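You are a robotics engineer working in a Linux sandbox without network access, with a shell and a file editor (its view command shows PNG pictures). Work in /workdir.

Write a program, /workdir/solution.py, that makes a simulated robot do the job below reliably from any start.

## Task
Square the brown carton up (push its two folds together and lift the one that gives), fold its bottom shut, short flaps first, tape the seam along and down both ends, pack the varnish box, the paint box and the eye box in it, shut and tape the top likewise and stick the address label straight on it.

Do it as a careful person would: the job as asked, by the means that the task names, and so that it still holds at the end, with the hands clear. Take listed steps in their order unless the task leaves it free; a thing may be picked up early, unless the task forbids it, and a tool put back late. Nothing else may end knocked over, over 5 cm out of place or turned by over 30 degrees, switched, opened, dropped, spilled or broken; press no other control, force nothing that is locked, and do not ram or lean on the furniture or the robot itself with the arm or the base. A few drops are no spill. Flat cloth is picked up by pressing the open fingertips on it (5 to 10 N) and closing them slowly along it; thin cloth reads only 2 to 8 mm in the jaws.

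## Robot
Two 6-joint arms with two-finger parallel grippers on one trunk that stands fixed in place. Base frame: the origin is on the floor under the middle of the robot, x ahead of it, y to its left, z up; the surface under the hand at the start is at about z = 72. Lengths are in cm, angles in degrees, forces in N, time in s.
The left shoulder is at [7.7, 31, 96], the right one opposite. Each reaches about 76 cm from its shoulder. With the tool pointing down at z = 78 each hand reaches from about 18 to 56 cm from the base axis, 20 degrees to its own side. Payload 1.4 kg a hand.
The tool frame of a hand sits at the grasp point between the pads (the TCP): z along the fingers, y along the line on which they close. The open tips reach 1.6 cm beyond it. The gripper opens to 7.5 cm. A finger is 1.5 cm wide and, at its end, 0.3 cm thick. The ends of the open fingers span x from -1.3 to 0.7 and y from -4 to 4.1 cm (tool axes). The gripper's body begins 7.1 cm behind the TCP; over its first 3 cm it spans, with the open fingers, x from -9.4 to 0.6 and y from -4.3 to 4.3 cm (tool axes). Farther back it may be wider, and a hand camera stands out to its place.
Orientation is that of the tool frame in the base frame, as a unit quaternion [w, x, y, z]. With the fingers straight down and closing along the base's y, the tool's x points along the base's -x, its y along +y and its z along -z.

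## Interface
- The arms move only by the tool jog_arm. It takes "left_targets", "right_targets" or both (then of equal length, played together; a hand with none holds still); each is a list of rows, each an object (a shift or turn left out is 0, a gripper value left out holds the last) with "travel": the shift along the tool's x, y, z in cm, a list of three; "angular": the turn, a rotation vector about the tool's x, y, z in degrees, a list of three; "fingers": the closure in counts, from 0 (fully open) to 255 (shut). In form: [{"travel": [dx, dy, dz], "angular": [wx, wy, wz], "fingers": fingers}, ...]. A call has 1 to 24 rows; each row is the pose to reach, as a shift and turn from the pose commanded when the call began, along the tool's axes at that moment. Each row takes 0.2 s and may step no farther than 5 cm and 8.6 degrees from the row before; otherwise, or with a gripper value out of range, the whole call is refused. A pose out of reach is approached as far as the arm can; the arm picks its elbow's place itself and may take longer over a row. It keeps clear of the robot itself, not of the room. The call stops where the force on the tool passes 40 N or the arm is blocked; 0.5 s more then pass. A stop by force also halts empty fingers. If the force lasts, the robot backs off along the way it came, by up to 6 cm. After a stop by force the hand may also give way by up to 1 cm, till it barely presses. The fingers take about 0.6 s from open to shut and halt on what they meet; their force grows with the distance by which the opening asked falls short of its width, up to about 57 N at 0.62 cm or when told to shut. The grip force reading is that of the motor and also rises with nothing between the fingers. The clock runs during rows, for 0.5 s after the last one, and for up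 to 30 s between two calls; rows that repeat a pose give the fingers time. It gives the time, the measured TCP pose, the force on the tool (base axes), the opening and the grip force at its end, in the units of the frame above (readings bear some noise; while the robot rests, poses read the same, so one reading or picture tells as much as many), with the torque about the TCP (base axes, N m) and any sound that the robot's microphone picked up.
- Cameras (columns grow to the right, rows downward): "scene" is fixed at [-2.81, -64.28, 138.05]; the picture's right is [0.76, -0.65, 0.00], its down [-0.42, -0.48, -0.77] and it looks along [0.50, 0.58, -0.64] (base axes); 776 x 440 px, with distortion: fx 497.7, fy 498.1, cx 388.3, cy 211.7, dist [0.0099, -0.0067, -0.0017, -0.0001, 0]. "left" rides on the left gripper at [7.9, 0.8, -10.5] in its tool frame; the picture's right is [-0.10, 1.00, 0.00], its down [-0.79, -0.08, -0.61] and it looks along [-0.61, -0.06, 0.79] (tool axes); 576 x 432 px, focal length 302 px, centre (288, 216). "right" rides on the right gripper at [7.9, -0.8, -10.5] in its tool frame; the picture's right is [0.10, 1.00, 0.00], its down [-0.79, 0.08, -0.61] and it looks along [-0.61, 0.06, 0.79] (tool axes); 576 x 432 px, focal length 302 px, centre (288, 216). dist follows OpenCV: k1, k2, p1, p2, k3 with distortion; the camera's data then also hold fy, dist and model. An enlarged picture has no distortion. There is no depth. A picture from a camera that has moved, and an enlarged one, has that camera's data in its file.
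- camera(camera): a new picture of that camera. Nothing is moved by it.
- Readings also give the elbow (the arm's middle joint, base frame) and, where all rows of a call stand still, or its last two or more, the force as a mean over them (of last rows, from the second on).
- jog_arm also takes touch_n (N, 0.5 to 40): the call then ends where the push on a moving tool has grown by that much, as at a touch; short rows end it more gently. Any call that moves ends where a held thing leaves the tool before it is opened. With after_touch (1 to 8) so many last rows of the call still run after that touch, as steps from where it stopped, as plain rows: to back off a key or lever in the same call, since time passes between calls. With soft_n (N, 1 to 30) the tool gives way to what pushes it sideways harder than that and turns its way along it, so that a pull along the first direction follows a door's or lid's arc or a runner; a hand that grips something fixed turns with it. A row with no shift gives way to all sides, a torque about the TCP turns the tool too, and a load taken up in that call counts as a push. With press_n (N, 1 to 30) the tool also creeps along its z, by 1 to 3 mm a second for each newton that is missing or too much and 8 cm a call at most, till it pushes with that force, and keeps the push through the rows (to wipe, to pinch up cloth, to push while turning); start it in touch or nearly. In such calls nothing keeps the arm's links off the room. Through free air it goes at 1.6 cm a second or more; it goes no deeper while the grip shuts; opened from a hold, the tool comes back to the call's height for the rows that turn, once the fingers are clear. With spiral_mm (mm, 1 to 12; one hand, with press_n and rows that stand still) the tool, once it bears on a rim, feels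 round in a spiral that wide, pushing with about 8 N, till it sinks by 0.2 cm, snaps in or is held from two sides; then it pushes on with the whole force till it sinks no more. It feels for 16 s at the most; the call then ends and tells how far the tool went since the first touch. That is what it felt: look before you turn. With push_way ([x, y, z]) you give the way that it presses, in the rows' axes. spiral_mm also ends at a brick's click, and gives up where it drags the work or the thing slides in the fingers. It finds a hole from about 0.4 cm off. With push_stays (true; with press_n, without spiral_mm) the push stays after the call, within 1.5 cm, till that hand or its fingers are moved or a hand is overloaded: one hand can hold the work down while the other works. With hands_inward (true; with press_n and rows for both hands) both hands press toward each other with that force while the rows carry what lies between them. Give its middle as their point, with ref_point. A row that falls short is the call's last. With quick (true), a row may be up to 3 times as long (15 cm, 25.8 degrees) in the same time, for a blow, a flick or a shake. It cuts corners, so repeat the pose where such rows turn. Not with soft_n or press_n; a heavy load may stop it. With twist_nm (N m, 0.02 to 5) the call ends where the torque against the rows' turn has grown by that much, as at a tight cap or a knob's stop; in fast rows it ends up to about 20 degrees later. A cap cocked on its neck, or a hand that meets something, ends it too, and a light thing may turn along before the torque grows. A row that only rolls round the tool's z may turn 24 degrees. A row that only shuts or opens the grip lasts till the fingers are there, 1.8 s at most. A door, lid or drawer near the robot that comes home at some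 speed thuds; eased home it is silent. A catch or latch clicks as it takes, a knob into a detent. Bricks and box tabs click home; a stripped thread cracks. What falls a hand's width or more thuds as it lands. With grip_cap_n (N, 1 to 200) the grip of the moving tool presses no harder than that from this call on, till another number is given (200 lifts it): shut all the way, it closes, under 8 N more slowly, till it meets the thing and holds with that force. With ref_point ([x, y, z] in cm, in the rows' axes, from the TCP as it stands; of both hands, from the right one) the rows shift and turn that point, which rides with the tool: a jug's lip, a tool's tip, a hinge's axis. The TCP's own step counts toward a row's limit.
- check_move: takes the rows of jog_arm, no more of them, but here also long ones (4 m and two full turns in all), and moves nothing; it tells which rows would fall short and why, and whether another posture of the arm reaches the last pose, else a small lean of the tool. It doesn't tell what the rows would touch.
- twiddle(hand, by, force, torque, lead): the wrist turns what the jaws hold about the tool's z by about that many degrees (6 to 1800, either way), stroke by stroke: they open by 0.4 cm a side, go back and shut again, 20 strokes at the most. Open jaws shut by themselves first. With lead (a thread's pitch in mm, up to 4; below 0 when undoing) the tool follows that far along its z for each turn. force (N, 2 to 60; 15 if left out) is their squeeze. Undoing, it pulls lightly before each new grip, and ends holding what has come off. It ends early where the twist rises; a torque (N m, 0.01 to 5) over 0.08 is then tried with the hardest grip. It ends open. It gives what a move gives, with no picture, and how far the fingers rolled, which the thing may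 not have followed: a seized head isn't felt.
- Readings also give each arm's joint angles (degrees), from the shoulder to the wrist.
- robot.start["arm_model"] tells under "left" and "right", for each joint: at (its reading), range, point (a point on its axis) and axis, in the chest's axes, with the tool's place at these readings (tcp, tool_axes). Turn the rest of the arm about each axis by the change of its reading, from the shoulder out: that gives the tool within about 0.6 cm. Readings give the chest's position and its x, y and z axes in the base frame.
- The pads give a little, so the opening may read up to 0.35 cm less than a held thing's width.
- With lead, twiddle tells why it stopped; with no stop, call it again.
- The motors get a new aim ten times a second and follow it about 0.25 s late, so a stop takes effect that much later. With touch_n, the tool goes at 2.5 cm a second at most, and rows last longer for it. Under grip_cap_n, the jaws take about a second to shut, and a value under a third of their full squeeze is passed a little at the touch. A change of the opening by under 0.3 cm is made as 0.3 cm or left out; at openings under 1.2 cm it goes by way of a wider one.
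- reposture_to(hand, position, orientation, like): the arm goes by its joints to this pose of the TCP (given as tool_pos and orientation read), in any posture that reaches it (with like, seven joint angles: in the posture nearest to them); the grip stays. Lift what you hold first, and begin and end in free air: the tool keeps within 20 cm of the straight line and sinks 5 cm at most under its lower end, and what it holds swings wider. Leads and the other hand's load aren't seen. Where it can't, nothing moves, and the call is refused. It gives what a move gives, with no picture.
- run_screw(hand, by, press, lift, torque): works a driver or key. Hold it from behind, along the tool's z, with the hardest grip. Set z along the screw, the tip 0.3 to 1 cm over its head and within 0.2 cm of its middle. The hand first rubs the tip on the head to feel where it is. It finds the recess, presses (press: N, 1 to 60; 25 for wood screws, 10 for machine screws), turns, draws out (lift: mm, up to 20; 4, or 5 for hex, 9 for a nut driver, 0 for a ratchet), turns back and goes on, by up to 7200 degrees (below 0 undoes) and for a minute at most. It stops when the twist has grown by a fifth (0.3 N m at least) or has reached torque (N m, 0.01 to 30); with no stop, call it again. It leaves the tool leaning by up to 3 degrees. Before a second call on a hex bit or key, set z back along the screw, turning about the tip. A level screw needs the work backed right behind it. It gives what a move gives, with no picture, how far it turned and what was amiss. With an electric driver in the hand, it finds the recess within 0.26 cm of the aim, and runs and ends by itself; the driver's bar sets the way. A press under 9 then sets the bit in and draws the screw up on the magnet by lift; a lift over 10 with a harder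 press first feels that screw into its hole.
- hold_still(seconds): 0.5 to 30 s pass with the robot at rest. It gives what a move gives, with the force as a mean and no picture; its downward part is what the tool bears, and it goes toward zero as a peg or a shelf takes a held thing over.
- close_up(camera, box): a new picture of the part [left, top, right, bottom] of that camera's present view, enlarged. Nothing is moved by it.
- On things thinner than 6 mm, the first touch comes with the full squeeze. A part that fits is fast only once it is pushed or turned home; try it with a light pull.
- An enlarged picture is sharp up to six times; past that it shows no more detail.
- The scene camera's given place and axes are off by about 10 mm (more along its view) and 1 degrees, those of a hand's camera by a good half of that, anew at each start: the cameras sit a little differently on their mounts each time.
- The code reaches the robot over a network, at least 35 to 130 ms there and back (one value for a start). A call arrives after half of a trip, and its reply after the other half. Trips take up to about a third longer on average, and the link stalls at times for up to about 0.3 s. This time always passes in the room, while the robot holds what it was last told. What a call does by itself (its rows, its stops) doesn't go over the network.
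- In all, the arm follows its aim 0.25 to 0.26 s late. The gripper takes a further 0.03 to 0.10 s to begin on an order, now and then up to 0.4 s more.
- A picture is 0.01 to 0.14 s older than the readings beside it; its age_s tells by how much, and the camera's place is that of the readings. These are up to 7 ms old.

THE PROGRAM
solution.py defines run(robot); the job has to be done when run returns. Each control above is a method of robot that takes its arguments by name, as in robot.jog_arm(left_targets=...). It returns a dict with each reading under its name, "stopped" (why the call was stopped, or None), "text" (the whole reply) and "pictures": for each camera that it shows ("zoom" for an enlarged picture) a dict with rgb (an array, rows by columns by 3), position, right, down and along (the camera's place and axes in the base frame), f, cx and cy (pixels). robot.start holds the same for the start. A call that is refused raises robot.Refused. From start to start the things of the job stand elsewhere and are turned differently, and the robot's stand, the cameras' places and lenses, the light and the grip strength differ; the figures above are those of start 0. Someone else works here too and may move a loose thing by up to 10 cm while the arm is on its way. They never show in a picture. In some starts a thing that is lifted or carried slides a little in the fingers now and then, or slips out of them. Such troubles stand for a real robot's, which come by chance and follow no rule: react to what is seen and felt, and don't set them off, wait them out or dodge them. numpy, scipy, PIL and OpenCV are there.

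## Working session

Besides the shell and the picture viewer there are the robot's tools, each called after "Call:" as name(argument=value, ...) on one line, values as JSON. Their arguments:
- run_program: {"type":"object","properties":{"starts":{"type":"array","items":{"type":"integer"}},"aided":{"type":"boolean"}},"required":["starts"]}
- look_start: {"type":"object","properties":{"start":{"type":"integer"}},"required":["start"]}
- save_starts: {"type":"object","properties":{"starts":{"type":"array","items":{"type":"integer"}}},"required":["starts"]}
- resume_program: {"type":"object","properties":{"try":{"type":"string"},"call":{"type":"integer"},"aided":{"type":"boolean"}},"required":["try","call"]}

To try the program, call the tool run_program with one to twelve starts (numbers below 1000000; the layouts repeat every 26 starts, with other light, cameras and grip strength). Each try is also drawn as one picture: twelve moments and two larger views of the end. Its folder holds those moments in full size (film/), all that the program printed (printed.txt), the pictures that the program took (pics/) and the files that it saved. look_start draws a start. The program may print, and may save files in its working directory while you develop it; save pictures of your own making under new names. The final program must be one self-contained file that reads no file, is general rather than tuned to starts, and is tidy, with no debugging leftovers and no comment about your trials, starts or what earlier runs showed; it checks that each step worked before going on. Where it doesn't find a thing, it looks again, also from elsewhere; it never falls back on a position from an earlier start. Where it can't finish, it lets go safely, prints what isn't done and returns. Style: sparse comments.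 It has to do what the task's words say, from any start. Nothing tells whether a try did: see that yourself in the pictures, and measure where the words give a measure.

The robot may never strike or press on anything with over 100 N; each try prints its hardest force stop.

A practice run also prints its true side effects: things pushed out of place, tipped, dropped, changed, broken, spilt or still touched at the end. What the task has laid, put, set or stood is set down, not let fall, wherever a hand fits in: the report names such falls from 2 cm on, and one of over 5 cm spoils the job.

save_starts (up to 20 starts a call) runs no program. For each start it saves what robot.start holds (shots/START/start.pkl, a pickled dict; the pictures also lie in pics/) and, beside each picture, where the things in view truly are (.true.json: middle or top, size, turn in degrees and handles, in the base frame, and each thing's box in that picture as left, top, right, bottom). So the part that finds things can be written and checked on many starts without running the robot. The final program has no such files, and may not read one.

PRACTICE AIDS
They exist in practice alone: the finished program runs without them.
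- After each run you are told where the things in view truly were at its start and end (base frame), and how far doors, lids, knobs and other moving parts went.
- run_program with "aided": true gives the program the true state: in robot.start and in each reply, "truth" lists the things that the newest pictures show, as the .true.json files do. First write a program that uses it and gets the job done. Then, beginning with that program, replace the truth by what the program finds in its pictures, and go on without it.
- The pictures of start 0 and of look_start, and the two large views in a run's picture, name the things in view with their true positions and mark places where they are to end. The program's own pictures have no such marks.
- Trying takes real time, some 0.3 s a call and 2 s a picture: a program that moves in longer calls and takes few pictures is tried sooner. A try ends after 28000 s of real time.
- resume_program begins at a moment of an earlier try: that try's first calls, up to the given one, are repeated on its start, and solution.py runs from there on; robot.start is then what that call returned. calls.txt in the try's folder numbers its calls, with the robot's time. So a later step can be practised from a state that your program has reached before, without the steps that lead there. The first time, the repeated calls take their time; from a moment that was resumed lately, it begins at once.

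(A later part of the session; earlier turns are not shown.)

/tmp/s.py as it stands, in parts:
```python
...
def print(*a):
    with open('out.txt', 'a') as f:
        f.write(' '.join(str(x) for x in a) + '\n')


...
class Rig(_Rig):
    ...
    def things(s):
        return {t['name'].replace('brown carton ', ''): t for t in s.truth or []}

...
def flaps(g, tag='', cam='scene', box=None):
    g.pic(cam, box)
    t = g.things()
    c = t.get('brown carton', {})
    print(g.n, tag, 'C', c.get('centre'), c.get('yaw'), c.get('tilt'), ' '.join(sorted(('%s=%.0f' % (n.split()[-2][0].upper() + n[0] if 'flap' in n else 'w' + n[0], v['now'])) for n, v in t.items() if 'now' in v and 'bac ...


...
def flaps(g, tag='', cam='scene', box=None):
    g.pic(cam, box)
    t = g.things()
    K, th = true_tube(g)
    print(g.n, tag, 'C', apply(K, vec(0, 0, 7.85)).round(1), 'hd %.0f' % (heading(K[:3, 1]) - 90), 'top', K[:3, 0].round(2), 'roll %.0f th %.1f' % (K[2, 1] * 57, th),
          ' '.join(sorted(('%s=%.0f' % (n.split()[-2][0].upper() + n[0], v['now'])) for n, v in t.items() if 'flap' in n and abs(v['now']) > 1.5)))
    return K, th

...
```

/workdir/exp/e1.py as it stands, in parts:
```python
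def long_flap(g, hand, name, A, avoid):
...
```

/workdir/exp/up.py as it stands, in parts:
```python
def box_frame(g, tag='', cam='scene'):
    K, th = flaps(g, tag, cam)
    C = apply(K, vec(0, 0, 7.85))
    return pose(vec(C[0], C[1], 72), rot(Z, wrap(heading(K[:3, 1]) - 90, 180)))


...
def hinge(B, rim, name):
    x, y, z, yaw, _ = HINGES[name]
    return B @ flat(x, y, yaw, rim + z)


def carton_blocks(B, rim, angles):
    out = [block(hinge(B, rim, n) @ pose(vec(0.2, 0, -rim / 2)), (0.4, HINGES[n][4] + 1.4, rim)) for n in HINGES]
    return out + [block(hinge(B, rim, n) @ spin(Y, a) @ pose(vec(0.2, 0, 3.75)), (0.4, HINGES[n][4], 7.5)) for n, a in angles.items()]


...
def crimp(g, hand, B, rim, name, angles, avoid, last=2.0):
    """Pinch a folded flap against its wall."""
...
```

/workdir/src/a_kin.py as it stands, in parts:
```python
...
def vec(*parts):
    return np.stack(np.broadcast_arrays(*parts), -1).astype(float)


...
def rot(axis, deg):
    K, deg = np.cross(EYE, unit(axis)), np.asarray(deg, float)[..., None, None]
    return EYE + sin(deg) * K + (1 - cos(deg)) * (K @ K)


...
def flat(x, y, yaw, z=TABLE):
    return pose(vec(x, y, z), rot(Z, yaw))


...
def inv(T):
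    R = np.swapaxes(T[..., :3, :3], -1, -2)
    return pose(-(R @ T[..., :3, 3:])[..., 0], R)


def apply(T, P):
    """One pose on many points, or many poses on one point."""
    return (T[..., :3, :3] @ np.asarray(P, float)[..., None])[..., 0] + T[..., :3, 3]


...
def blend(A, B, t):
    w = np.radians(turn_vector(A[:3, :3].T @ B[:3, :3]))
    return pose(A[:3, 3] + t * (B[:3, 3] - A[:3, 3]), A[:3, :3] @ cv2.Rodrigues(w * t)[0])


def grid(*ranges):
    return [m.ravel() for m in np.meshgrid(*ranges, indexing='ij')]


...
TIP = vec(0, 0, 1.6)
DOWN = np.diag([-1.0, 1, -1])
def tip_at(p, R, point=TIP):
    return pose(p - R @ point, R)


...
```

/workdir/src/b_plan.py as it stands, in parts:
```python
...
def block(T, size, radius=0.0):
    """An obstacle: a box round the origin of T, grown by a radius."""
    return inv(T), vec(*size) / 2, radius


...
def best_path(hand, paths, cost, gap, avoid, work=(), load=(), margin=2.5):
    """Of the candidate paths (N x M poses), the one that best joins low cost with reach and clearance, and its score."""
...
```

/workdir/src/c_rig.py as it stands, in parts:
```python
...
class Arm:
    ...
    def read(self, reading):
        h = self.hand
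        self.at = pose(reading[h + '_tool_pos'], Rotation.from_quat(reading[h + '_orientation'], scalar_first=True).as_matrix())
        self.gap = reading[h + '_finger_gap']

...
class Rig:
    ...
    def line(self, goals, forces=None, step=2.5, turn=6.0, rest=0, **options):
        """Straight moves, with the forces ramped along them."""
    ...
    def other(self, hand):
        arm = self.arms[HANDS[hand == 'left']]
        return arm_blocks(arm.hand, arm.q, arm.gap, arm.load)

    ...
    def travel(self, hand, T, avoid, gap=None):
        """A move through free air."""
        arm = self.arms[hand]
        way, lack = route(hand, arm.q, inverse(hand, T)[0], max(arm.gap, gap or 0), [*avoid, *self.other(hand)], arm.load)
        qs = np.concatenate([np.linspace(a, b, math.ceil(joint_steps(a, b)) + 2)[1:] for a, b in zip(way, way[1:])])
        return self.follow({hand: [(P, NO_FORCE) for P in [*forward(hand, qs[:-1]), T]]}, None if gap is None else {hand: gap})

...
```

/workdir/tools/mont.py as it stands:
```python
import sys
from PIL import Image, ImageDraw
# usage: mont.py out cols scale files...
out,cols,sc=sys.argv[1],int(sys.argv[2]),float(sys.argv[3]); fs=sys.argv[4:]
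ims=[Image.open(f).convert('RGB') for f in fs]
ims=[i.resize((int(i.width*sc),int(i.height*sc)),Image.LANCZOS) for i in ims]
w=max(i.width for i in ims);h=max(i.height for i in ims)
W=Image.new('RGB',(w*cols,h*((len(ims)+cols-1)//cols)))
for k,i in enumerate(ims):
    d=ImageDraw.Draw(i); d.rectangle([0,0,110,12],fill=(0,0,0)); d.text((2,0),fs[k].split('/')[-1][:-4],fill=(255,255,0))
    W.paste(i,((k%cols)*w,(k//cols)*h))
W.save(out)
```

```bash
cd /workdir; cat src/a_kin.py src/b_plan.py src/c_rig.py
```

```text
import math

import cv2
import numpy as np
from scipy.optimize import least_squares
from scipy.spatial.transform import Rotation

X, Y, Z = EYE = np.eye(3)
HANDS = ('left', 'right')
SIDE = {'left': 1.0, 'right': -1.0}
TABLE = 72.0


class Halt(Exception):
    """A step cannot be finished."""


# ---------------------------------------------------------------- geometry

def vec(*parts):
    return np.stack(np.broadcast_arrays(*parts), -1).astype(float)


def norm(v):
    return np.linalg.norm(v, axis=-1)


def unit(v):
    return np.asarray(v, float) / norm(v)[..., None]


def sin(deg):
    return np.sin(np.radians(deg))


def cos(deg):
    return np.cos(np.radians(deg))


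def angle(y, x):
    return np.degrees(np.arctan2(y, x))


def wrap(deg, period=360):
    return (deg + period / 2) % period - period / 2


def heading(v):
    return angle(v[..., 1], v[..., 0])


def rot(axis, deg):
    K, deg = np.cross(EYE, unit(axis)), np.asarray(deg, float)[..., None, None]
    return EYE + sin(deg) * K + (1 - cos(deg)) * (K @ K)


def pose(p=(0, 0, 0), R=EYE):
    p = np.asarray(p, float)
    T = np.zeros(np.broadcast_shapes(p.shape[:-1], R.shape[:-2]) + (4, 4))
    T[..., :3, :3], T[..., :3, 3], T[..., 3, 3] = R, p, 1
    return T


def spin(axis, deg):
    return pose(R=rot(axis, deg))


def flat(x, y, yaw, z=TABLE):
    return pose(vec(x, y, z), rot(Z, yaw))


def axes(z, x):
    z = unit(z)
    x = unit(x - (x * z).sum(-1, keepdims=True) * z)
    return np.stack(np.broadcast_arrays(x, np.cross(z, x), z), -1)


def inv(T):
    R = np.swapaxes(T[..., :3, :3], -1, -2)
    return pose(-(R @ T[..., :3, 3:])[..., 0], R)


def apply(T, P):
    """One pose on many points, or many poses on one point."""
    return (T[..., :3, :3] @ np.asarray(P, float)[..., None])[..., 0] + T[..., :3, 3]


def shifted(T, d):
    return pose(T[..., :3, 3] + d, T[..., :3, :3])


def turn_vector(R):
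    return Rotation.from_matrix(R).as_rotvec(degrees=True)


def apart(A, B):
    c = ((A[..., :3, :3] * B[..., :3, :3]).sum((-1, -2)) - 1) / 2
    return norm(A[..., :3, 3] - B[..., :3, 3]), np.degrees(np.arccos(np.clip(c, -1, 1)))


def blend(A, B, t):
    w = np.radians(turn_vector(A[:3, :3].T @ B[:3, :3]))
    return pose(A[:3, 3] + t * (B[:3, 3] - A[:3, 3]), A[:3, :3] @ cv2.Rodrigues(w * t)[0])


def grid(*ranges):
    return [m.ravel() for m in np.meshgrid(*ranges, indexing='ij')]


# -------------------------------------------------------------- kinematics

LOW = vec(-148, -88, 2, -88, 2, -118)
HIGH = vec(173, 118, 175, 88, 178, 118)
HAND0 = np.array([[0, 0, 1.0], [0, 1, 0], [-1, 0, 0]])
WRIST_TO_TCP = vec(4.4, 0, 16.63)
UPPER, FORE = 26.4, math.hypot(24.5, 6)
TIP = vec(0, 0, 1.6)
DOWN = np.diag([-1.0, 1, -1])


def tip_at(p, R, point=TIP):
    return pose(p - R @ point, R)


def chain(hand, q):
    """The TCP pose, and a point on each joint's axis with its direction."""
    s = SIDE[hand]
    a, b, c, d, e, f = np.moveaxis(q, -1, 0)
    R1 = rot(Z, -s * a)
    p1 = vec(6, 30 * s, 96) + 0 * R1[..., 0]
    p2 = p1 + 2 * R1[..., 0]
    p3 = p2 + R1 @ rot(Y, b) @ Z * UPPER
    p4 = p3 + R1 @ rot(Y, b + c - 90) @ vec(24.5, 0, 6)
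    R4 = R1 @ rot(Y, b + c + d - 90)
    p5 = p4 + 7.4 * R4[..., 0]
    R = R4 @ rot(Z, s * (e - 90)) @ rot(X, -s * f) @ HAND0
    ways = [-s * R1[..., 2], R1[..., 1], R1[..., 1], R1[..., 1], s * R4[..., 2], -s * R[..., 2]]
    return pose(p5 + R @ WRIST_TO_TCP, R), np.stack([p1, p2, p3, p4, p5, p5], -2), np.stack(ways, -2)


def forward(hand, q):
    return chain(hand, q)[0]


def inverse(hand, T):
    """Joint angles, and their least distance from a limit (negative: out of reach)."""
    s = SIDE[hand]
    w = apply(T, -WRIST_TO_TCP) - (6, 30 * s, 96)
    yaw = heading(w)
    M = rot(Z, -yaw) @ T[..., :3, :3] @ HAND0.T
    pitch, roll = angle(-M[..., 2, 0], M[..., 0, 0]), angle(-M[..., 1, 2], M[..., 1, 1])
    side = np.degrees(np.arcsin(np.clip(M[..., 1, 0], -1, 1)))
    r, h = norm(w[..., :2]) - 2 - 7.4 * cos(pitch), w[..., 2] + 7.4 * sin(pitch)
    d = np.hypot(r, h)
    bend = np.degrees(np.arccos(np.clip((d * d - UPPER ** 2 - FORE ** 2) / (2 * UPPER * FORE), -1, 1)))
    q2, q3 = angle(r, h) - angle(FORE * sin(bend), UPPER + FORE * cos(bend)), bend + angle(6, 24.5)
    q = vec(-s * yaw, q2, q3, pitch - q2 - q3 + 90, 90 + s * side, -s * roll)
    return q, np.minimum(np.minimum(q - LOW, HIGH - q).min(-1), (UPPER + FORE - 0.3 - d) * 8)


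def leverage(hand, q, point):
    """Joint torques (N m) per newton at a point given in the tool frame."""
    T, at, ways = chain(hand, q)
    return np.cross(ways, apply(T, point) - at) / 100


# --------------------------------------------------------------- clearance

def block(T, size, radius=0.0):
    """An obstacle: a box round the origin of T, grown by a radius."""
    return inv(T), vec(*size) / 2, radius


def rod_block(a, b, radius):
    return block(pose((a + b) / 2, axes(b - a + 1e-6, vec(1, 0.37, 0.21))), (0, 0, norm(b - a)), radius)


def beads(rods):
    """Balls (x, y, z, radius) strung along rods."""
    return np.concatenate([np.linspace([*a, r], [*b, r], math.ceil(norm(b - a) / max(1.4, 1.2 * r)) + 1) for a, b, r in rods])


def finger_rods(gap):
    return [(vec(x0, s * (gap / 2 + y0), z0), vec(x1, s * (gap / 2 + y1), z1), r) for s in (-1, 1) for x0, y0, z0, x1, y1, z1, r in
            ((0.2, 0.1, 1.3, 0.2, 1.0, -6.5, 0.45), (-0.8, 0.1, 1.3, -4.4, 0.7, -3.4, 0.45), (-4.4, 0.6, -3.6, -8.8, 0.8, -6.2, 0.7))]


BODY_RODS = [(vec(x, -3.8, -8.2), vec(x, 3.8, -8.2), 1.6) for x in (-0.9, -4.4, -8.2)] + [
    (vec(-4.4, 0, -11.5), vec(-4.4, 0, -16.6), 3.6), (vec(-1, 0, -13), vec(7, 0, -13), 0.9), (vec(8.6, 0, -11.2), vec(8.6, 0, -12.2), 2.2)]
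ROOM = [block(pose(vec(50, 0, TABLE - 20)), (200, 300, 40)), block(pose(vec(-7, 0, 88.5)), (40, 84, 4)), rod_block(vec(-5, 0, 90), vec(0, 0, 150), 5)]


def link_rods(hand, at, ways):
    """Upper arm, forearm, wrist and its motor."""
    p2, p3, p4, p5 = (at[..., i, :] for i in (1, 2, 3, 4))
    up, out = np.cross(unit(p4 - p3), ways[..., 2, :]), SIDE[hand] * ways[..., 4, :]
    return [(p2 + (p3 - p2) * 0.4, p3, 4.6), (p3 + 5.5 * up, p4, 4.0), (p4, p5, 3.6), (p5, p5 + 6 * out, 3.4)]


def arm_blocks(hand, q, gap, load=()):
    T, at, ways = chain(hand, q)
    rods = [(apply(T, a), apply(T, b), r) for a, b, r in finger_rods(gap) + BODY_RODS + list(load)]
    return [rod_block(a, b, r + 1.5) for a, b, r in rods + link_rods(hand, at, ways)]


def distance(points, radii, blocks):
    """The least gap between each set of balls and the blocks."""
    P = points.reshape(-1, 3).astype(np.float32).T
    low, high = P.min(1), P.max(1)
    least = np.full(P.shape[1], 9, np.float32)
    for T, half, radius in blocks:
        if (np.abs(apply(T, (low + high) / 2)) - np.abs(T[:3, :3]) @ (high - low) / 2 - half).max() > 9 + radius:
            continue
        d = np.abs(T[:3, :3].astype(np.float32) @ P + T[:3, 3:].astype(np.float32)) - half[:, None].astype(np.float32)
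        least = np.minimum(least, np.sqrt((np.maximum(d, 0) ** 2).sum(0)) + np.minimum(d.max(0), 0) - np.float32(radius))
    return (least.reshape(points.shape[:-1]) - radii).min(-1)


def clearance(hand, q, gap, avoid, work=(), load=()):
    """How far the arm stays from `avoid`, and all but its fingers and their load from `work` and the room."""
    T, at, ways = chain(hand, q)
    place = lambda balls: balls[:, :3] @ np.swapaxes(T[..., :3, :3], -1, -2) + T[..., None, :3, 3]
    body, ends = beads(BODY_RODS), beads(finger_rods(gap) + list(load))
    links = [(a + t * (b - a), r) for (a, b, r), n in zip(link_rods(hand, at, ways), (4, 6, 3, 3)) for t in np.linspace(0, 1, n)]
    points = np.concatenate([place(body), np.stack([p for p, _ in links], -2)], -2)
    radii = np.concatenate([body[:, 3], [r for _, r in links]])
    return np.minimum(distance(points, radii, [*avoid, *work, *ROOM]), distance(place(ends), ends[:, 3], avoid))


def best_path(hand, paths, cost, gap, avoid, work=(), load=(), margin=2.5):
    """Of the candidate paths (N x M poses), the one that best joins low cost with reach and clearance, and its score."""
    q, room = inverse(hand, paths)
    room = room.min(1)
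    score = cost + (np.maximum(8 - room, 0) / 3) ** 2 + 200 * (room < 0.5)
    best, least = 0, np.inf
    order = np.argsort(score)
    for first in range(0, min(len(order), 3000), 100):
        batch = order[first:first + 100]
        if score[batch[0]] >= least:
            break
        clear = clearance(hand, q[batch], gap, avoid, work, load)
        total = score[batch] + 2 * (np.maximum(margin - clear, 0) ** 2).max(1)
        if total.min() < least:
            best, least = batch[total.argmin()], total.min()
    return best, least


def joint_steps(a, b):
    return np.max(np.abs(b - a) / (4.5, 4.5, 4.5, 7, 7, 9), -1)


def route(hand, start, goal, gap, avoid, load=(), margin=3.5):
    """Joint angles to pass on the way from start to goal."""
    rng = np.random.default_rng(0)
    t = np.linspace(0, 1, 13)[:, None]
    avoid = [*avoid, *ROOM]
    tight = clearance(hand, np.array([start, goal]), gap, avoid, load=load) - 0.3
    ends = forward(hand, np.array([start, goal]))
    best, least = None, np.inf
    for stops, count in ((0, 1), (1, 120), (2, 150), (2, 150), (3, 150)):
        along = np.sort(rng.uniform(0, 1, (count, stops, 1)), 1)
        T = forward(hand, start + along * (goal - start) + rng.normal(size=(count, stops, 6)) * rng.uniform(0, 25, (count, 1, 1)))
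        via = inverse(hand, shifted(T, rng.uniform(0, 16, (count, stops, 1)) * Z))[0]
        via = np.clip(via, LOW + (5, 5, 28, 5, 5, 5), HIGH - 5)
        ways = np.concatenate([np.tile(start, (count, 1, 1)), via, np.tile(goal, (count, 1, 1))], 1)
        q = (ways[:, :-1, None] * (1 - t) + ways[:, 1:, None] * t).reshape(count, -1, 6)
        d, a = apart(forward(hand, q)[:, :, None], ends)
        need = np.minimum(margin, (tight + 0.25 * (d + a / 8)).min(-1))
        short = np.maximum(need - clearance(hand, q, gap, avoid, load=load), 0).max(1)
        cost = joint_steps(ways[:, :-1], ways[:, 1:]).sum(1) + 40 * short
        if cost.min() < least:
            best, least, lack = ways[cost.argmin()], cost.min(), short[cost.argmin()]
        if lack < 0.3:
            break
    return best, lack


# ------------------------------------------------------------------ motion

STIFFNESS = np.radians(vec(80, 80, 80, 10, 10, 10))
NO_FORCE = np.zeros(3)


class Arm:
    """One arm. Its soft joints are commanded ahead by their friction and by the load they are to bear."""

    def __init__(self, hand, reading):
        self.hand = hand
        self.point = TIP
        self.weight, self.weight_at, self.load = 0.0, TIP, []
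        self.read(reading)
        self.restart()

    def read(self, reading):
        h = self.hand
        self.at = pose(reading[h + '_tool_pos'], Rotation.from_quat(reading[h + '_orientation'], scalar_first=True).as_matrix())
        self.gap = reading[h + '_finger_gap']

    def restart(self):
        self.aim = self.sent = self.at
        self.force, self.drag = NO_FORCE, np.zeros(6)

    @property
    def q(self):
        return inverse(self.hand, self.aim)[0]

    @property
    def tip(self):
        return apply(self.at, self.point)

    def lead(self, q):
        reach = np.linalg.norm((chain(self.hand, q)[1][4] - (6, 30 * SIDE[self.hand], 0))[:2])
        friction = vec(0.25, 0.02 * reach, 0.62, 0.5, 0.38, 0.36)
        return friction * self.drag + vec(0, 0.05, -0.2, 0, 0, 0) + leverage(self.hand, q, self.weight_at) @ Z * self.weight / STIFFNESS

    def command(self, T, force):
        q, room = inverse(self.hand, T)
        if room < -1.5:
            raise Halt(f'the {self.hand} hand cannot reach {T[:3, 3].round()} {q.round()}')
        self.drag = np.clip(self.drag + (q - self.q) / 0.12, -1, 1)
        self.aim, self.force = T, force
        q = np.clip(q + self.lead(q) + leverage(self.hand, q, self.point) @ force / STIFFNESS, LOW + 0.3, HIGH - 0.3)
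        q[2] = max(q[2], 26)
        return q

    def felt(self):
        """The force that the work point exerts, from how far the joints are held back."""
        q = inverse(self.hand, self.at)[0]
        lag = inverse(self.hand, self.sent)[0] - q - self.lead(q)
        return np.linalg.lstsq(leverage(self.hand, q, self.point) / STIFFNESS[:, None], lag, rcond=None)[0]


class Rig:
    def __init__(self, robot):
        self.robot = robot
        self.arms = {h: Arm(h, robot.start) for h in HANDS}
        self.left, self.right = self.arms['left'], self.arms['right']

    def call(self, name, **args):
        reply = getattr(self.robot, name)(**args)
        if 'left_tool_pos' in reply:
            for arm in self.arms.values():
                arm.read(reply)
        return reply

    def follow(self, paths, gaps=None, **options):
        """Play equally long lists of (pose, force), a row each. True if nothing stopped them."""
        rows = {h: [inverse(h, self.arms[h].sent)[0]] for h in paths}
        for steps in zip(*paths.values()):
            goal = {h: self.arms[h].command(*step) for h, step in zip(paths, steps)}
            spans = [apart(forward(h, rows[h][-1]), forward(h, goal[h])) for h in paths]
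            parts = max(1, *(math.ceil(max(d / 4.3, a / 7.6)) for d, a in spans))
            for h in paths:
                rows[h] += list(np.linspace(rows[h][-1], goal[h], parts + 1)[1:])
        for first in range(1, len(next(iter(rows.values()))), 24):
            args = dict(options)
            for h in paths:
                arm, poses = self.arms[h], [forward(h, q) for q in rows[h][first:first + 24]]
                grip = {'fingers': int(round(255 * (1 - gaps[h] / 7.5)))} if gaps and h in gaps else {}
                args[h + '_targets'] = [dict(travel=D[:3, 3].tolist(), angular=turn_vector(D[:3, :3]).tolist(), **grip)
                                        for D in (inv(arm.sent) @ T for T in poses)]
                arm.sent = poses[-1]
            if self.call('jog_arm', **args)['stopped']:
                for h in paths:
                    self.arms[h].restart()
                return False
        return True

    def line(self, goals, forces=None, step=2.5, turn=6.0, rest=0, **options):
        """Straight moves, with the forces ramped along them."""
        forces = forces or {}
        count = 1
        for h, T in goals.items():
            d, a = apart(self.arms[h].aim, T)
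            count = max(count, math.ceil(max(d / step, a / turn, np.linalg.norm(forces.get(h, NO_FORCE) - self.arms[h].force) / 4)))
        ts = [(i + 1) / count for i in range(count)] + [1] * rest
        return self.follow({h: [(blend(self.arms[h].aim, T, t), self.arms[h].force * (1 - t) + forces.get(h, NO_FORCE) * t) for t in ts]
                            for h, T in goals.items()}, **options)

    def other(self, hand):
        arm = self.arms[HANDS[hand == 'left']]
        return arm_blocks(arm.hand, arm.q, arm.gap, arm.load)

    def choose(self, hand, paths, cost, gap, avoid, work=(), margin=2.5):
        best, score = best_path(hand, paths, cost, gap, [*avoid, *self.other(hand)], work, self.arms[hand].load, margin)
        if score >= 200:
            raise Halt(f'the {hand} hand cannot reach its work')
        return best

    def travel(self, hand, T, avoid, gap=None):
        """A move through free air."""
        arm = self.arms[hand]
        way, lack = route(hand, arm.q, inverse(hand, T)[0], max(arm.gap, gap or 0), [*avoid, *self.other(hand)], arm.load)
        qs = np.concatenate([np.linspace(a, b, math.ceil(joint_steps(a, b)) + 2)[1:] for a, b in zip(way, way[1:])])
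        return self.follow({hand: [(P, NO_FORCE) for P in [*forward(hand, qs[:-1]), T]]}, None if gap is None else {hand: gap})

    def grip(self, hand, gap, rows=4, **options):
        arm = self.arms[hand]
        return self.follow({hand: [(arm.aim, arm.force)] * rows}, {hand: gap}, **options)
```

```bash
cd /workdir; cat dev.py exp/up.py exp/e1.py; cat tools/b.py tools/r.sh tools/dry.py tools/ns.py
```

```text
# ---- development only
import pickle, builtins
np.set_printoptions(precision=2, suppress=True, linewidth=170)
DRY = globals().get("DRY", False)


def print(*a):
    with open('out.txt', 'a') as f:
        f.write(' '.join(str(x) for x in a) + '\n')


_Rig = Rig


class Rig(_Rig):
    def __init__(s, robot):
        _Rig.__init__(s, robot)
        s.n, s.mem, s.truth = 0, {}, robot.start.get('truth')
        if STATE:
            st = pickle.loads(bytes.fromhex(STATE))
            s.n, s.mem = st['n'], st['mem']
            for h in HANDS:
                s.arms[h].__dict__.update(st['arms'][h])

    def call(s, name, **k):
        r = _Rig.call(s, name, **k)
        s.n += 1
        if r.get('truth'):
            s.truth = r['truth']
        if r.get('stopped'):
            print('STOP', s.n, r['stopped'][:110])
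        s.last = r
        if name != 'jog_arm':
            s.note()
        return r

    def follow(s, *a, **k):
        ok = _Rig.follow(s, *a, **k)
        s.note()
        return ok

    def note(s):
        r = {k: v for k, v in s.last.items() if k != 'pictures'}
        pics = {c: {k: v for k, v in p.items() if k != 'rgb'} for c, p in s.last.get('pictures', {}).items()}
        with open('log.pkl', 'ab') as f:
            pickle.dump(dict(n=s.n, arms={h: a.__dict__ for h, a in s.arms.items()}, mem=s.mem, r=r, pics=pics), f)

    def pic(s, cam, box=None):
        r = s.call('camera', camera=cam) if box is None else s.call('close_up', camera=cam, box=[float(b) for b in box])
        return r['pictures'][cam if box is None else 'zoom']

    def things(s):
        return {t['name'].replace('brown carton ', ''): t for t in s.truth or []}

    def show(s, tag='', hands=HANDS):
        for h in hands:
            a = s.arms[h]
            print(s.n, tag, h[0], a.tip, 'err', a.tip - apply(a.aim, a.point), turn_vector(a.at[:3, :3] @ a.aim[:3, :3].T).round(1), 'felt', a.felt().round(1), 'gap', a.gap)


def flaps(g, tag='', cam='scene', box=None):
    g.pic(cam, box)
    t = g.things()
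    c = t.get('brown carton', {})
    print(g.n, tag, 'C', c.get('centre'), c.get('yaw'), c.get('tilt'), ' '.join(sorted(('%s=%.0f' % (n.split()[-2][0].upper() + n[0] if 'flap' in n else 'w' + n[0], v['now'])) for n, v in t.items() if 'now' in v and 'back wall' not in n)))


def cam_mount(h):
    s = SIDE[h]
    along = unit([-0.61, -0.06 * s, 0.79])
    return pose(vec(7.9, 0.8 * s, -10.5), axes(along, vec(-0.10 * s, 1, 0)))


def eye_pose(h, eye, target):
    best = None
    R0 = axes(vec(*target) - eye, vec(0.01, 1, 0.02))
    for a in range(0, 360, 10):
        T = pose(eye, R0 @ rot(Z, a)) @ inv(cam_mount(h))
        q, room = inverse(h, T)
        score = min(room, 25) - abs(q[5]) / 20
        if best is None or score > best[0]:
            best = score, T
    return best[1]


def zoom_at(g, cam, P, half):
    p = g.pic(cam)
    d = np.asarray(P, float) - p['position']
    u, v = p['cx'] + p['f'] * (d @ p['right']) / (d @ p['along']), p['cy'] + p['f'] * (d @ p['down']) / (d @ p['along'])
    H, W = p['rgb'].shape[:2]
    hv = half * H / W
    u, v = np.clip(u, half, W - half), np.clip(v, hv, H - hv)
    return g.pic(cam, [u - half, v - hv, u + half, v + hv])


def guarded(f):
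    def run(robot):
        try:
            f(Rig(robot))
        except Halt as e:
            import traceback
            print('HALT', e, [(f.name, f.lineno) for f in traceback.extract_tb(e.__traceback__)][1:-2])
    return run


def true_tube(g):
    """Frame on the front wall's outer face: x to the top, y to the left wall, z to the back wall."""
    t = g.things()
    th = next((t[k]['now'] for k in ('right wall', 'left wall') if k in t), 180 - t['back wall']['now'] if 'back wall' in t else 90)
    d, n = vec(0, -cos(th), sin(th)) * 15, vec(0, sin(th), cos(th)) * 0.175
    mid = dict(front=vec(0, 0, 0.175), left=vec(0, 10.5, 0.35) + d / 2 + n, right=vec(0, -10.5, 0.35) + d / 2 - n, back=vec(0, 0, 0.525) + d)
    P = [(vec(-4.5, 0, 7.8), t['inside']['top'])] if 'inside' in t else []
    for w, m in mid.items():
        k = 'brown carton' if w == 'front' else w + ' wall'
        if k in t:
            P.append((m, t[k]['centre']))
        for e, s in (('bottom', -1), ('top', 1)):
            if f'{w} {e} flap' in t:
                P.append((m + X * s * (5.1 if w in ('front', 'back') else 4.7), t[f'{w} {e} flap']['pivot']))
    A, B = np.array([p[0] for p in P]), np.array([p[1] for p in P], float)
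    R = Rotation.align_vectors(B - B.mean(0), A - A.mean(0))[0].as_matrix()
    return pose(B.mean(0) - R @ A.mean(0), R), th


def flaps(g, tag='', cam='scene', box=None):
    g.pic(cam, box)
    t = g.things()
    K, th = true_tube(g)
    print(g.n, tag, 'C', apply(K, vec(0, 0, 7.85)).round(1), 'hd %.0f' % (heading(K[:3, 1]) - 90), 'top', K[:3, 0].round(2), 'roll %.0f th %.1f' % (K[2, 1] * 57, th),
          ' '.join(sorted(('%s=%.0f' % (n.split()[-2][0].upper() + n[0], v['now'])) for n, v in t.items() if 'flap' in n and abs(v['now']) > 1.5)))
    return K, th
def box_frame(g, tag='', cam='scene'):
    K, th = flaps(g, tag, cam)
    C = apply(K, vec(0, 0, 7.85))
    return pose(vec(C[0], C[1], 72), rot(Z, wrap(heading(K[:3, 1]) - 90, 180)))


HINGES = dict(near=(-7.7, 0, 0, 0, 20.1), far=(7.7, 0, 0, 180, 20.1), left=(0, 10.7, -0.4, -90, 14.1), right=(0, -10.7, -0.4, 90, 14.1))


def hinge(B, rim, name):
    x, y, z, yaw, _ = HINGES[name]
    return B @ flat(x, y, yaw, rim + z)


def carton_blocks(B, rim, angles):
    out = [block(hinge(B, rim, n) @ pose(vec(0.2, 0, -rim / 2)), (0.4, HINGES[n][4] + 1.4, rim)) for n in HINGES]
    return out + [block(hinge(B, rim, n) @ spin(Y, a) @ pose(vec(0.2, 0, 3.75)), (0.4, HINGES[n][4], 7.5)) for n, a in angles.items()]


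def leanings(tilts, step=30, roll_step=20):
    """Tool orientations that lean from straight down."""
    tilt, way, roll = grid(tilts, np.arange(0, 360, step), np.arange(0, 360, roll_step))
    keep = (tilt > 0) | (way == 0)
    return (rot(Z, way) @ rot(Y, -tilt) @ rot(Z, roll - way) @ DOWN)[keep]


OPPOSITE = dict(near='far', far='near', left='right', right='left')
END = vec(-0.3, 0, 1.6)
FLANK = np.array([(0.6, 0.7, -3.4), (0.6, -0.7, -3.4), (-4.6, 0.7, -3.4), (-4.6, -0.7, -3.4)]) - END


def flanks(H, Rs):
    local = FLANK @ np.swapaxes(H[:3, :3].T @ Rs, 1, 2)
    slopes = angle(local[..., 0], local[..., 2])
    return slopes.max(1), slopes.min(1)


def plan_fold(hand, B, rim, name, angles, end, avoid, along=0):
    """Poses that take a fingertip round with the flap, by their angles."""
    H = hinge(B, rim, name)
    Rs = leanings(np.arange(0, 65, 8))
    flank, back = flanks(H, Rs)
    fixed = carton_blocks(B, rim, {n: a for n, a in angles.items() if n != name})

    def track(R, f, a, lift=0.0):
        f = np.maximum(f, a)
        e = np.interp(a, (0, 90, 160), (2.0, 2.2, 2.6))
        return tip_at(apply(H, 7.5 * vec(sin(a), along / 7.5 * np.interp(a, (75, 115), (1, 0)), cos(a)) - e * vec(sin(f), 0, cos(f)) + (0.4 + lift) * vec(-cos(f), 0, sin(f))), R, END)

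    first = np.stack([track(Rs, flank, a, lift) for a, lift in ((0, 3), (0, 0), (30, 0), (60, 0), (90, 0), (45, 3.5))], 1)
    i, score = best_path(hand, first, ((flank - 52) / 10) ** 2 + (np.maximum(-55 - back, 0) / 5) ** 2, 0, avoid + fixed[4:], fixed[:4])
    j = i
    if end > 100:
        last = np.stack([track(Rs, flank, a) for a in (110, end)], 1)
        cost = (apart(last[:, 0], first[i, 0])[1] / 30) ** 2 + (np.maximum(end - 175 - back, 0) / 3) ** 2
        j, more = best_path(hand, last, cost, 0, avoid + fixed[4:], fixed[:4])
        score += more
    turned = lambda a: blend(pose(R=Rs[i]), pose(R=Rs[j]), np.clip((a - 60) / 70, 0, 1))[:3, :3]
    stops = np.linspace(0, end, round(end / 5) + 1)
    path = [track(Rs[i], flank[i], 0, 3)] + [track(turned(a), flank[i], a) for a in stops]
    home = [track(turned(a), flank[i], a, lift) for a, lift in ((min(end, 100), 0.5), (75, 1), (45, 3.5))]
    print('fold', name, hand, 'score %.1f flank %.0f back %.0f' % (score, flank[i], back[j]), 'z', Rs[i][:, 2], Rs[j][:, 2], 'x', Rs[i][:, 0])
    return np.array(path), home, stops, flank[i]


def swept(hand, poses, gap=0):
    return sum((arm_blocks(hand, q, gap)[4:] for q in inverse(hand, poses[::3])[0]), [])


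def plan_back(hand, B, rim, name, angles, avoid):
    G = hinge(B, rim, name)
    Rs = leanings(np.arange(0, 73, 8))
    z = -0.3 if angles[name] < 20 else -1.8
    paths = np.stack([tip_at(apply(G, vec(-d, 0, z)), Rs, END) for d in (3.5, 0.4)], 1)
    j, score = best_path(hand, paths, (np.maximum(flanks(G, Rs)[0] + 12, 0) / 5) ** 2, 0, avoid, carton_blocks(B, rim, angles))
    print('back', name, hand, 'score %.1f' % score, Rs[j][:, 2], Rs[j][:, 0])
    return paths[j]


def fold(g, hand, plan, B, rim, name, angles, avoid):
    path, home, stops, flank = plan
    Q, holder = hinge(B, rim, name)[:3, :3], g.arms[HANDS[hand == 'left']]
    g.arms[hand].point = END
    g.travel(hand, path[0], avoid + carton_blocks(B, rim, angles), gap=0)
    g.line({hand: path[1]}, step=1)
    arm, k, n = g.arms[hand], 0, 4.0 if name in HANDS else 5.0
    tips = apply(path[1:], END)
    for _ in range(24):
        to = min(k + 3, len(stops) - 1)
        f = max(stops[to] - 5, flank)
        F = Q @ vec(cos(f), 0, -sin(f)) * n
        g.line({hand: path[1 + to], holder.hand: holder.aim}, {hand: F, holder.hand: -Q[:, 0] * max(F @ Q[:, 0] - 1, 0)}, step=1, rest=1)
        now = int(norm(tips - arm.tip).argmin())
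        _ % 2 or flaps(g, '%.0f/%.0f n=%.1f' % (stops[now], stops[to], n)); _ % 2 or print('      ', Q.T @ arm.felt().round(1), apply(inv(hinge(B, rim, name)), arm.tip))
        n = np.clip(n + 0.6 * (to - now - 0.5), 3.5, 10)
        k = to if DRY else now
        if k >= len(stops) - 2 or (n >= 10 and to - now > 2):
            break
    for T in home:
        g.line({hand: T, holder.hand: holder.aim}, step=1.2)


PARK = {h: pose(vec(30, SIDE[h] * 36, 104), rot(Y, -20) @ DOWN) for h in HANDS}


def crimp(g, hand, B, rim, name, angles, avoid, last=2.0):
    """Pinch a folded flap against its wall."""
    H, arm = hinge(B, rim, name), g.arms[hand]
    lean, tilt, roll, along = grid(np.arange(-10, 21, 5), np.arange(-45, 46, 5), (90, 270), np.arange(-4, 4.1, 1))
    Rs = H[:3, :3] @ rot(Y, -lean) @ rot(X, tilt) @ DOWN @ rot(Z, roll)
    paths = np.stack([tip_at(apply(H, vec(x, along, z)), Rs) for x, z in ((1.2, 6), (1.3, 0), (1.6, -3), (last / 2 - 0.2, -4.8))], 1)
    fixed = carton_blocks(B, rim, {n: a for n, a in angles.items() if n != name})
    i, score = best_path(hand, paths, ((lean - 3) / 10) ** 2 + (tilt / 40) ** 2 + (along / 4) ** 2, 5, avoid + fixed[4:] + g.other(hand), fixed[:4])
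    print('crimp', name, hand, 'score %.1f' % score, lean[i], tilt[i], roll[i], along[i])
    arm.point = TIP
    g.travel(hand, paths[i, 0], avoid + carton_blocks(B, rim, angles), gap=6.5)
    g.line({hand: paths[i, 1]}, {hand: -2 * Z}, step=1.5); flaps(g)
    g.line({hand: paths[i, 2]}, {hand: -3 * Z}, step=1, rest=1); flaps(g)
    for gap, t in ((4.8, 0.5), (last, 1)):
        g.line({hand: blend(paths[i, 2], paths[i, 3], t)}, {hand: -2 * Z}, gaps={hand: gap}, rest=2, grip_cap_n=10); flaps(g, gap); print('    gap', arm.gap, apply(inv(H), arm.tip))
    g.line({hand: paths[i, 2]}, gaps={hand: 5.5}, rest=2)
    g.line({hand: paths[i, 1]}, step=1.2)
    g.line({hand: paths[i, 0]})
def long_flap(g, hand, name, A, avoid):
    B = box_frame(g, 'before')
    holder = HANDS[hand == 'left']
    plan = plan_fold(hand, B, 17.6, name, A, 90, avoid)
    back = plan_back(holder, B, 17.6, OPPOSITE[name], A, avoid + swept(hand, plan[0][1::2]))
    g.travel(hand, PARK[hand], avoid + carton_blocks(B, 17.6, A))
    g.arms[holder].point = END
    g.travel(holder, back[0], avoid + carton_blocks(B, 17.6, A), gap=0)
    g.line({holder: back[1]}, step=1)
    fold(g, hand, plan, B, 17.6, name, A, avoid)
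    g.line({holder: back[0]})
    g.travel(holder, PARK[holder], avoid + carton_blocks(B, 17.6, A))


@guarded
def run(g):
    A = dict(near=0, far=0, left=90, right=62)
    avoid = [block(flat(69.2, -22, 0, 85.3), (19.3, 42, 26.5))]
    for last in (1.9,):
        B = box_frame(g, 'free')
        crimp(g, 'right', B, 17.6, 'right', A, avoid, last)
        long_flap(g, 'right', 'far', A, avoid)
        B = box_frame(g, 'after')
        if g.things().get('back bottom flap', {}).get('now', 0) > 25:
            break
    A.update(far=45, right=90)
    long_flap(g, 'left', 'near', A, avoid)
    box_frame(g, 'after')
import sys,pickle,glob
# usage: b.py exp.py [try call]
st=''
if len(sys.argv)>2:
    d=glob.glob(f'/workdir/runs/{sys.argv[2]}*')[0]
    f=open(d+'/log.pkl','rb');best=None
    while True:
        try: e=pickle.load(f)
        except EOFError: break
        if e['n']==int(sys.argv[3]): best=e
        if e['n']<=int(sys.argv[3]) and e['r'].get('truth'): pickle.dump(e['r']['truth'],open('/workdir/tools/truth.pkl','wb'))
    arms=best['arms'] if 'arms' in best else {h:dict(aim=T,sent=T) for h,T in best['cmd'].items()}
    st=pickle.dumps(dict(arms=arms,n=best['n'],mem=best['mem'])).hex()
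src=''.join(open(f).read() for f in sorted(glob.glob('/workdir/src/*.py')))+f"\nSTATE='{st}'\n"+open('/workdir/dev.py').read()
for p in sys.argv[1].split(','): src+='\n'+open('/workdir/'+p).read()
open('/workdir/solution.py','w').write(src)
compile(src,'s','exec')
#!/bin/bash
# r.sh [sed-range] [cols] [scale]: show the newest try
cd /workdir; D=$(ls -d runs/* | tail -1); echo $D; cat $D/out.txt 2>/dev/null | sed "s/top //; s/\[ *-*0\.[0-9]* *-*0\.[0-9]* *-*1\. *\] roll -*0//; s/\[ */[/g; s/  */ /g" | cut -c1-200
[ -n "$1" ] && python3 tools/mont.py /tmp/m.png ${2:-3} ${3:-0.6} $(ls $D/pics/*.png | grep -v /000_ | sed -n "$1")
"""dry.py start: kinematic dry run of solution.py (hands go exactly to their aims) to catch Halts."""
import sys,pickle,json,glob,os,traceback
s=int(sys.argv[1])%26
src=open('/workdir/solution.py').read()
start=pickle.load(open(f'/workdir/shots/{s}/start.pkl','rb'))
tr={}
for f in glob.glob(f'/workdir/shots/{s}/pics/*.true.json'):
    for t in json.load(open(f))['things']: tr[t['name']]=t
start['truth']=list(tr.values())
if os.path.exists('/workdir/tools/truth.pkl') and "STATE=''" not in src: start['truth']=pickle.load(open('/workdir/tools/truth.pkl','rb'))
os.makedirs('/tmp/dry',exist_ok=True);os.chdir('/tmp/dry')
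for f in glob.glob('*'): os.remove(f)
M={'DRY':True};exec(compile(src,'/workdir/solution.py','exec'),M)
class Fake:
    Refused=Exception
    def __init__(s): s.start=start
R=M['_Rig'];n=[0,0]
def call(self,name,**a):
    n[0]+=1;n[1]+=len(a.get('left_targets') or a.get('right_targets') or [])
    for h,arm in self.arms.items():
        arm.at=arm.aim
        for r in a.get(h+'_targets',[]):
            if 'fingers' in r: arm.gap=7.5*(1-r['fingers']/255)
    p=start['pictures'];return dict(stopped=None,pictures={**p,'zoom':p['scene']},text='')
R.call=call
try: M['run'](Fake())
except Exception: traceback.print_exc(limit=-3)
out=open('out.txt').read().splitlines() if os.path.exists('out.txt') else []
print('\n'.join(l[:200] for l in (out if len(sys.argv)>2 else out[-1:])));print('calls',n[0],'rows',n[1])
"""from ns import *: the final code's names, for offline use."""
import glob,json,pickle,sys,os
exec(''.join(open(f).read() for f in sorted(glob.glob('/workdir/src/*.py'))))
np.set_printoptions(precision=2,suppress=True,linewidth=170)
def log(t):
    f=open(glob.glob(f'/workdir/runs/{t}*')[0]+'/log.pkl','rb');L=[]
    while True:
        try: L.append(pickle.load(f))
        except EOFError: return L
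```

```bash
cd /workdir; python3 - <<'E'
s=open('exp/up.py').read()
a=s.index('def crimp')
s=s[:a]+'''def crimp(g, hand, B, rim, name, angles, avoid, last=1.5):
    """Pinch a folded flap against its wall."""
    H, arm = hinge(B, rim, name), g.arms[hand]
    lean, tilt, roll, along = grid(np.arange(-10, 16, 5), np.arange(-45, 46, 5), (90, 270), np.arange(-4, 4.1, 1))
    Rs = H[:3, :3] @ rot(Y, -lean) @ rot(X, tilt) @ DOWN @ rot(Z, roll)
    paths = np.stack([tip_at(apply(H, vec(x, along, z)), Rs) for x, z in ((1.2, 6), (1.3, 0), (1.6, -3.3), (last / 2 - 0.2, -4.8))], 1)
    fixed = carton_blocks(B, rim, {n: a for n, a in angles.items() if n != name})
    i, score = best_path(hand, paths, ((lean - 3) / 7) ** 2 + (tilt / 40) ** 2 + (along / 4) ** 2, 5, avoid + fixed[4:] + g.other(hand), fixed[:4])
    print('crimp', name, hand, 'score %.1f' % score, lean[i], tilt[i], roll[i], along[i])
    arm.point = TIP
    g.travel(hand, paths[i, 0], avoid + carton_blocks(B, rim, angles), gap=6.5)
    g.line({hand: paths[i, 1]}, {hand: -2 * Z}, step=1.5)
    g.line({hand: paths[i, 2]}, {hand: -3 * Z}, step=1, rest=1); flaps(g)
    for gap, t in ((4.8, 0.4), (3.6, 0.7), (2.5, 0.9), (last, 1)):
        g.line({hand: blend(paths[i, 2], paths[i, 3], t)}, {hand: -2 * Z}, gaps={hand: gap}, rest=1, grip_cap_n=20); flaps(g, gap); print('    gap', arm.gap, g.last[hand + '_gripper_force'], apply(inv(H), arm.tip))
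    g.line({hand: paths[i, 2]}, gaps={hand: 5.5}, rest=2)
    g.line({hand: paths[i, 1]}, step=1.2)
    g.line({hand: paths[i, 0]})
'''
open('exp/up.py','w').write(s)
s=open('exp/e1.py').read()
a=s.index('@guarded')
s=s[:a]+'''@guarded
def run(g):
    A = dict(near=0, far=0, left=90, right=62)
    avoid = [block(flat(69.2, -22, 0, 85.3), (19.3, 42, 26.5))]
    B = box_frame(g, 'free')
    crimp(g, 'right', B, 17.6, 'right', A, avoid)
    A.update(right=90)
    long_flap(g, 'right', 'far', A, avoid)
    B = box_frame(g, 'after')
    if g.things().get('back bottom flap', {}).get('now', 0) < 25 and g.things().get('front bottom flap', {}).get('now', 0) < 25:
        return
    A.update(far=45)
    long_flap(g, 'left', 'near', A, avoid)
    box_frame(g, 'after')
'''
open('exp/e1.py','w').write(s)
E
python3 tools/b.py exp/up.py,exp/e1.py 042 141 && python3 tools/dry.py 30
```

```text
148 4.8 C [41.2 -7.2 84.6] hd -11 top [-0. -0. -1.] roll -0 th 87.1 Br=62
calls 7 rows 21Traceback (most recent call last):
  File "/workdir/solution.py", line 502, in run
    f(Rig(robot))
    ~^^^^^^^^^^^^
  File "/workdir/solution.py", line 679, in run
    crimp(g, 'right', B, 17.6, 'right', A, avoid)
    ~~~~~^^^^^^^^^^^^^^^^^^^^^^^^^^^^^^^^^^^^^^^^
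  File "/workdir/solution.py", line 655, in crimp
    g.line({hand: blend(paths[i, 2], paths[i, 3], t)}, {hand: -2 * Z}, gaps={hand: gap}, rest=1, grip_cap_n=20); flaps(g, gap); print('    gap', arm.gap, g.last[hand + '_gripper_force'], apply(inv(H), arm.tip))
                                                                                                                                                          ~~~~~~^^^^^^^^^^^^^^^^^^^^^^^^^
KeyError: 'right_gripper_force'
```

Call:
resume_program(try="042_start30", call=141, aided=true)

```text
start 30: the program crashed; ended at 166 s after 7 calls; force stops 0; side effects: order carton right is still touched; order carton right bottom is still touched; picture: runs/045_start30/film.png
truly, at the start (base frame, cm): brown carton middle [38.8, -14.5, 72.2], turned -90.0 degrees; varnish box middle [31.3, 28.8, 74.1], turned 90.0 degrees; brown carton inside top [34.3, -14.5, 79.8], turned -90.0 degrees; paint box middle [27.0, 3.2, 73.6], turned -145.0 degrees; eye box middle [27.3, 19.8, 73.4], turned -170.0 degrees; address label middle [50.3, 12.0, 79.5], turned -90.0 degrees; brown carton left wall middle [38.8, -11.5, 72.8], turned to 2.0 degrees (shut 90.0, open 0.0); brown carton left bottom flap middle [30.3, -11.5, 72.8], turned to 0.0 degrees (shut 90.0, open 0.0); brown carton front bottom flap middle [29.9, -14.5, 72.2], turned to 0.0 degrees (shut 90.0, open 0.0); brown carton left top flap middle [47.3, -11.5, 72.8], turned to 0.0 degrees (shut 90.0, open 0.0); brown carton front top flap middle [47.7, -14.5, 72.2], turned to 0.0 degrees (shut 90.0, open 0.0); label feeder middle [52.9, 12.0, 75.7], turned -90.0 degrees; brown carton back wall middle [38.8, -29.5, 73.1], turned to 178.0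 degrees (shut 90.0, open 0.0); brown carton back bottom flap middle [29.9, -29.5, 73.1], turned to 0.0 degrees (shut 90.0, open 0.0); brown carton back top flap middle [47.7, -29.5, 73.1], turned to 0.0 degrees (shut 90.0, open 0.0); brown carton right wall middle [38.8, -32.5, 72.4], turned to 2.0 degrees (shut 90.0, open 0.0)
truly, at the end (base frame, cm): brown carton middle [33.7, -5.6, 84.6], turned -101.0 degrees; varnish box middle [31.3, 28.8, 74.1], turned 90.0 degrees; paint box middle [27.8, 0.9, 73.6], turned -155.0 degrees; eye box middle [27.3, 19.8, 73.4], turned -170.0 degrees; address label middle [50.3, 12.0, 79.5], turned -90.0 degrees; brown carton right bottom flap middle [39.9, -14.8, 87.1], turned to 125.1 degrees (shut 90.0, open 0.0); brown carton right wall middle [39.2, -17.8, 84.6], turned to 87.4 degrees (shut 90.0, open 0.0); brown carton front bottom flap middle [33.7, -5.6, 93.5], turned to -0.5 degrees (shut 90.0, open 0.0); brown carton right top flap middle [39.2, -17.8, 76.2], turned to 0.1 degrees (shut 90.0, open 0.0); brown carton back wall middle [48.7, -9.1, 84.6], turned to 92.6 degrees (shut 90.0, open 0.0); brown carton back bottom flap middle [48.7, -9.1, 93.5], turned to -0.2 degrees (shut 90.0, open 0.0); brown carton front top flap middle [33.7, -5.6, 75.8], turned to 0.8 degrees (shut 90.0, open 0.0); brown carton left bottom flap middle [42.3, -0.6, 89.1], turned to 93.4 degrees (shut 90.0, open 0.0); brown carton back top flap middle [48.6, -9.1, 75.8], turned to 0.4 degrees (shut 90.0, open 0.0); brown carton left wall middle [43.2, 3.2, 84.6], turned to 87.4 degrees (shut 90.0, open 0.0); brown carton left top flap middle [43.2, 3.2, 76.2], turned to -0.1 degrees (shut 90.0, open 0.0)
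truly, parts that move: brown carton left wall turns from 90 (shut) to 0 (open) degrees: 2 at the start, 2 to 87.4 on the way, 87.4 at the end; brown carton left bottom flap turns from 90 (shut) to 0 (open) degrees: 0 at the start, 0 to 117.6 on the way, 93.4 at the end; brown carton front bottom flap turns from 90 (shut) to 0 (open) degrees: 0 at the start, -0.5 to 0 on the way, -0.5 at the end; brown carton left top flap turns from 90 (shut) to 0 (open) degrees: 0 at the start, -0.1 to 0 on the way, -0.1 at the end; brown carton front top flap turns from 90 (shut) to 0 (open) degrees: 0 at the start, 0 to 0.9 on the way, 0.8 at the end; brown carton back wall turns from 90 (shut) to 0 (open) degrees: 178 at the start, 92.6 to 178 on the way, 92.6 at the end; brown carton back bottom flap turns from 90 (shut) to 0 (open) degrees: 0 at the start, -0.2 to 0 on the way, -0.2 at the end; brown carton back top flap turns from 90 (shut) to 0 (open) degrees: 0 at the start, 0 to 0.4 on the way, 0.4 at the end
Traceback (most recent call last):
  File "solution.py", line 502, in run
    f(Rig(robot))
    ~^^^^^^^^^^^^
  File "solution.py", line 679, in run
    crimp(g, 'right', B, 17.6, 'right', A, avoid)
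    ~~~~~^^^^^^^^^^^^^^^^^^^^^^^^^^^^^^^^^^^^^^^^
  File "solution.py", line 655, in crimp
    g.line({hand: blend(paths[i, 2], paths[i, 3], t)}, {hand: -2 * Z}, gaps={hand: gap}, rest=1, grip_cap_n=20); flaps(g, gap); print('    gap', arm.gap, g.last[hand + '_gripper_force'], apply(inv(H), arm.tip))
                                                                                                                                                          ~~~~~~^^^^^^^^^^^^^^^^^^^^^^^^^
KeyError: 'right_gripper_force'
```

```bash
cd /workdir; tools/r.sh
```

```text
runs/045_start30
142 free C [41.2 -7.2 84.6] hd -11 th 87.1 Br=62
crimp right right score 2.4 10 -10 90 3.0
146 C [41.2 -7.2 84.6] hd -11 th 87.4 Bl=93 Br=114
148 4.8 C [41.3 -7. 84.6] hd -11 th 87.4 Bl=93 Br=125
```

```bash
cd /workdir; sed -i "s/, g.last\[hand + '_gripper_force'\]//" exp/up.py; python3 tools/b.py exp/up.py,exp/e1.py 042 141 && python3 tools/dry.py 30
```

```text
180 after C [41.2 -7.2 84.6] hd -11 top [-0. -0. -1.] roll -0 th 87.1 Br=62
calls 39 rows 165
```

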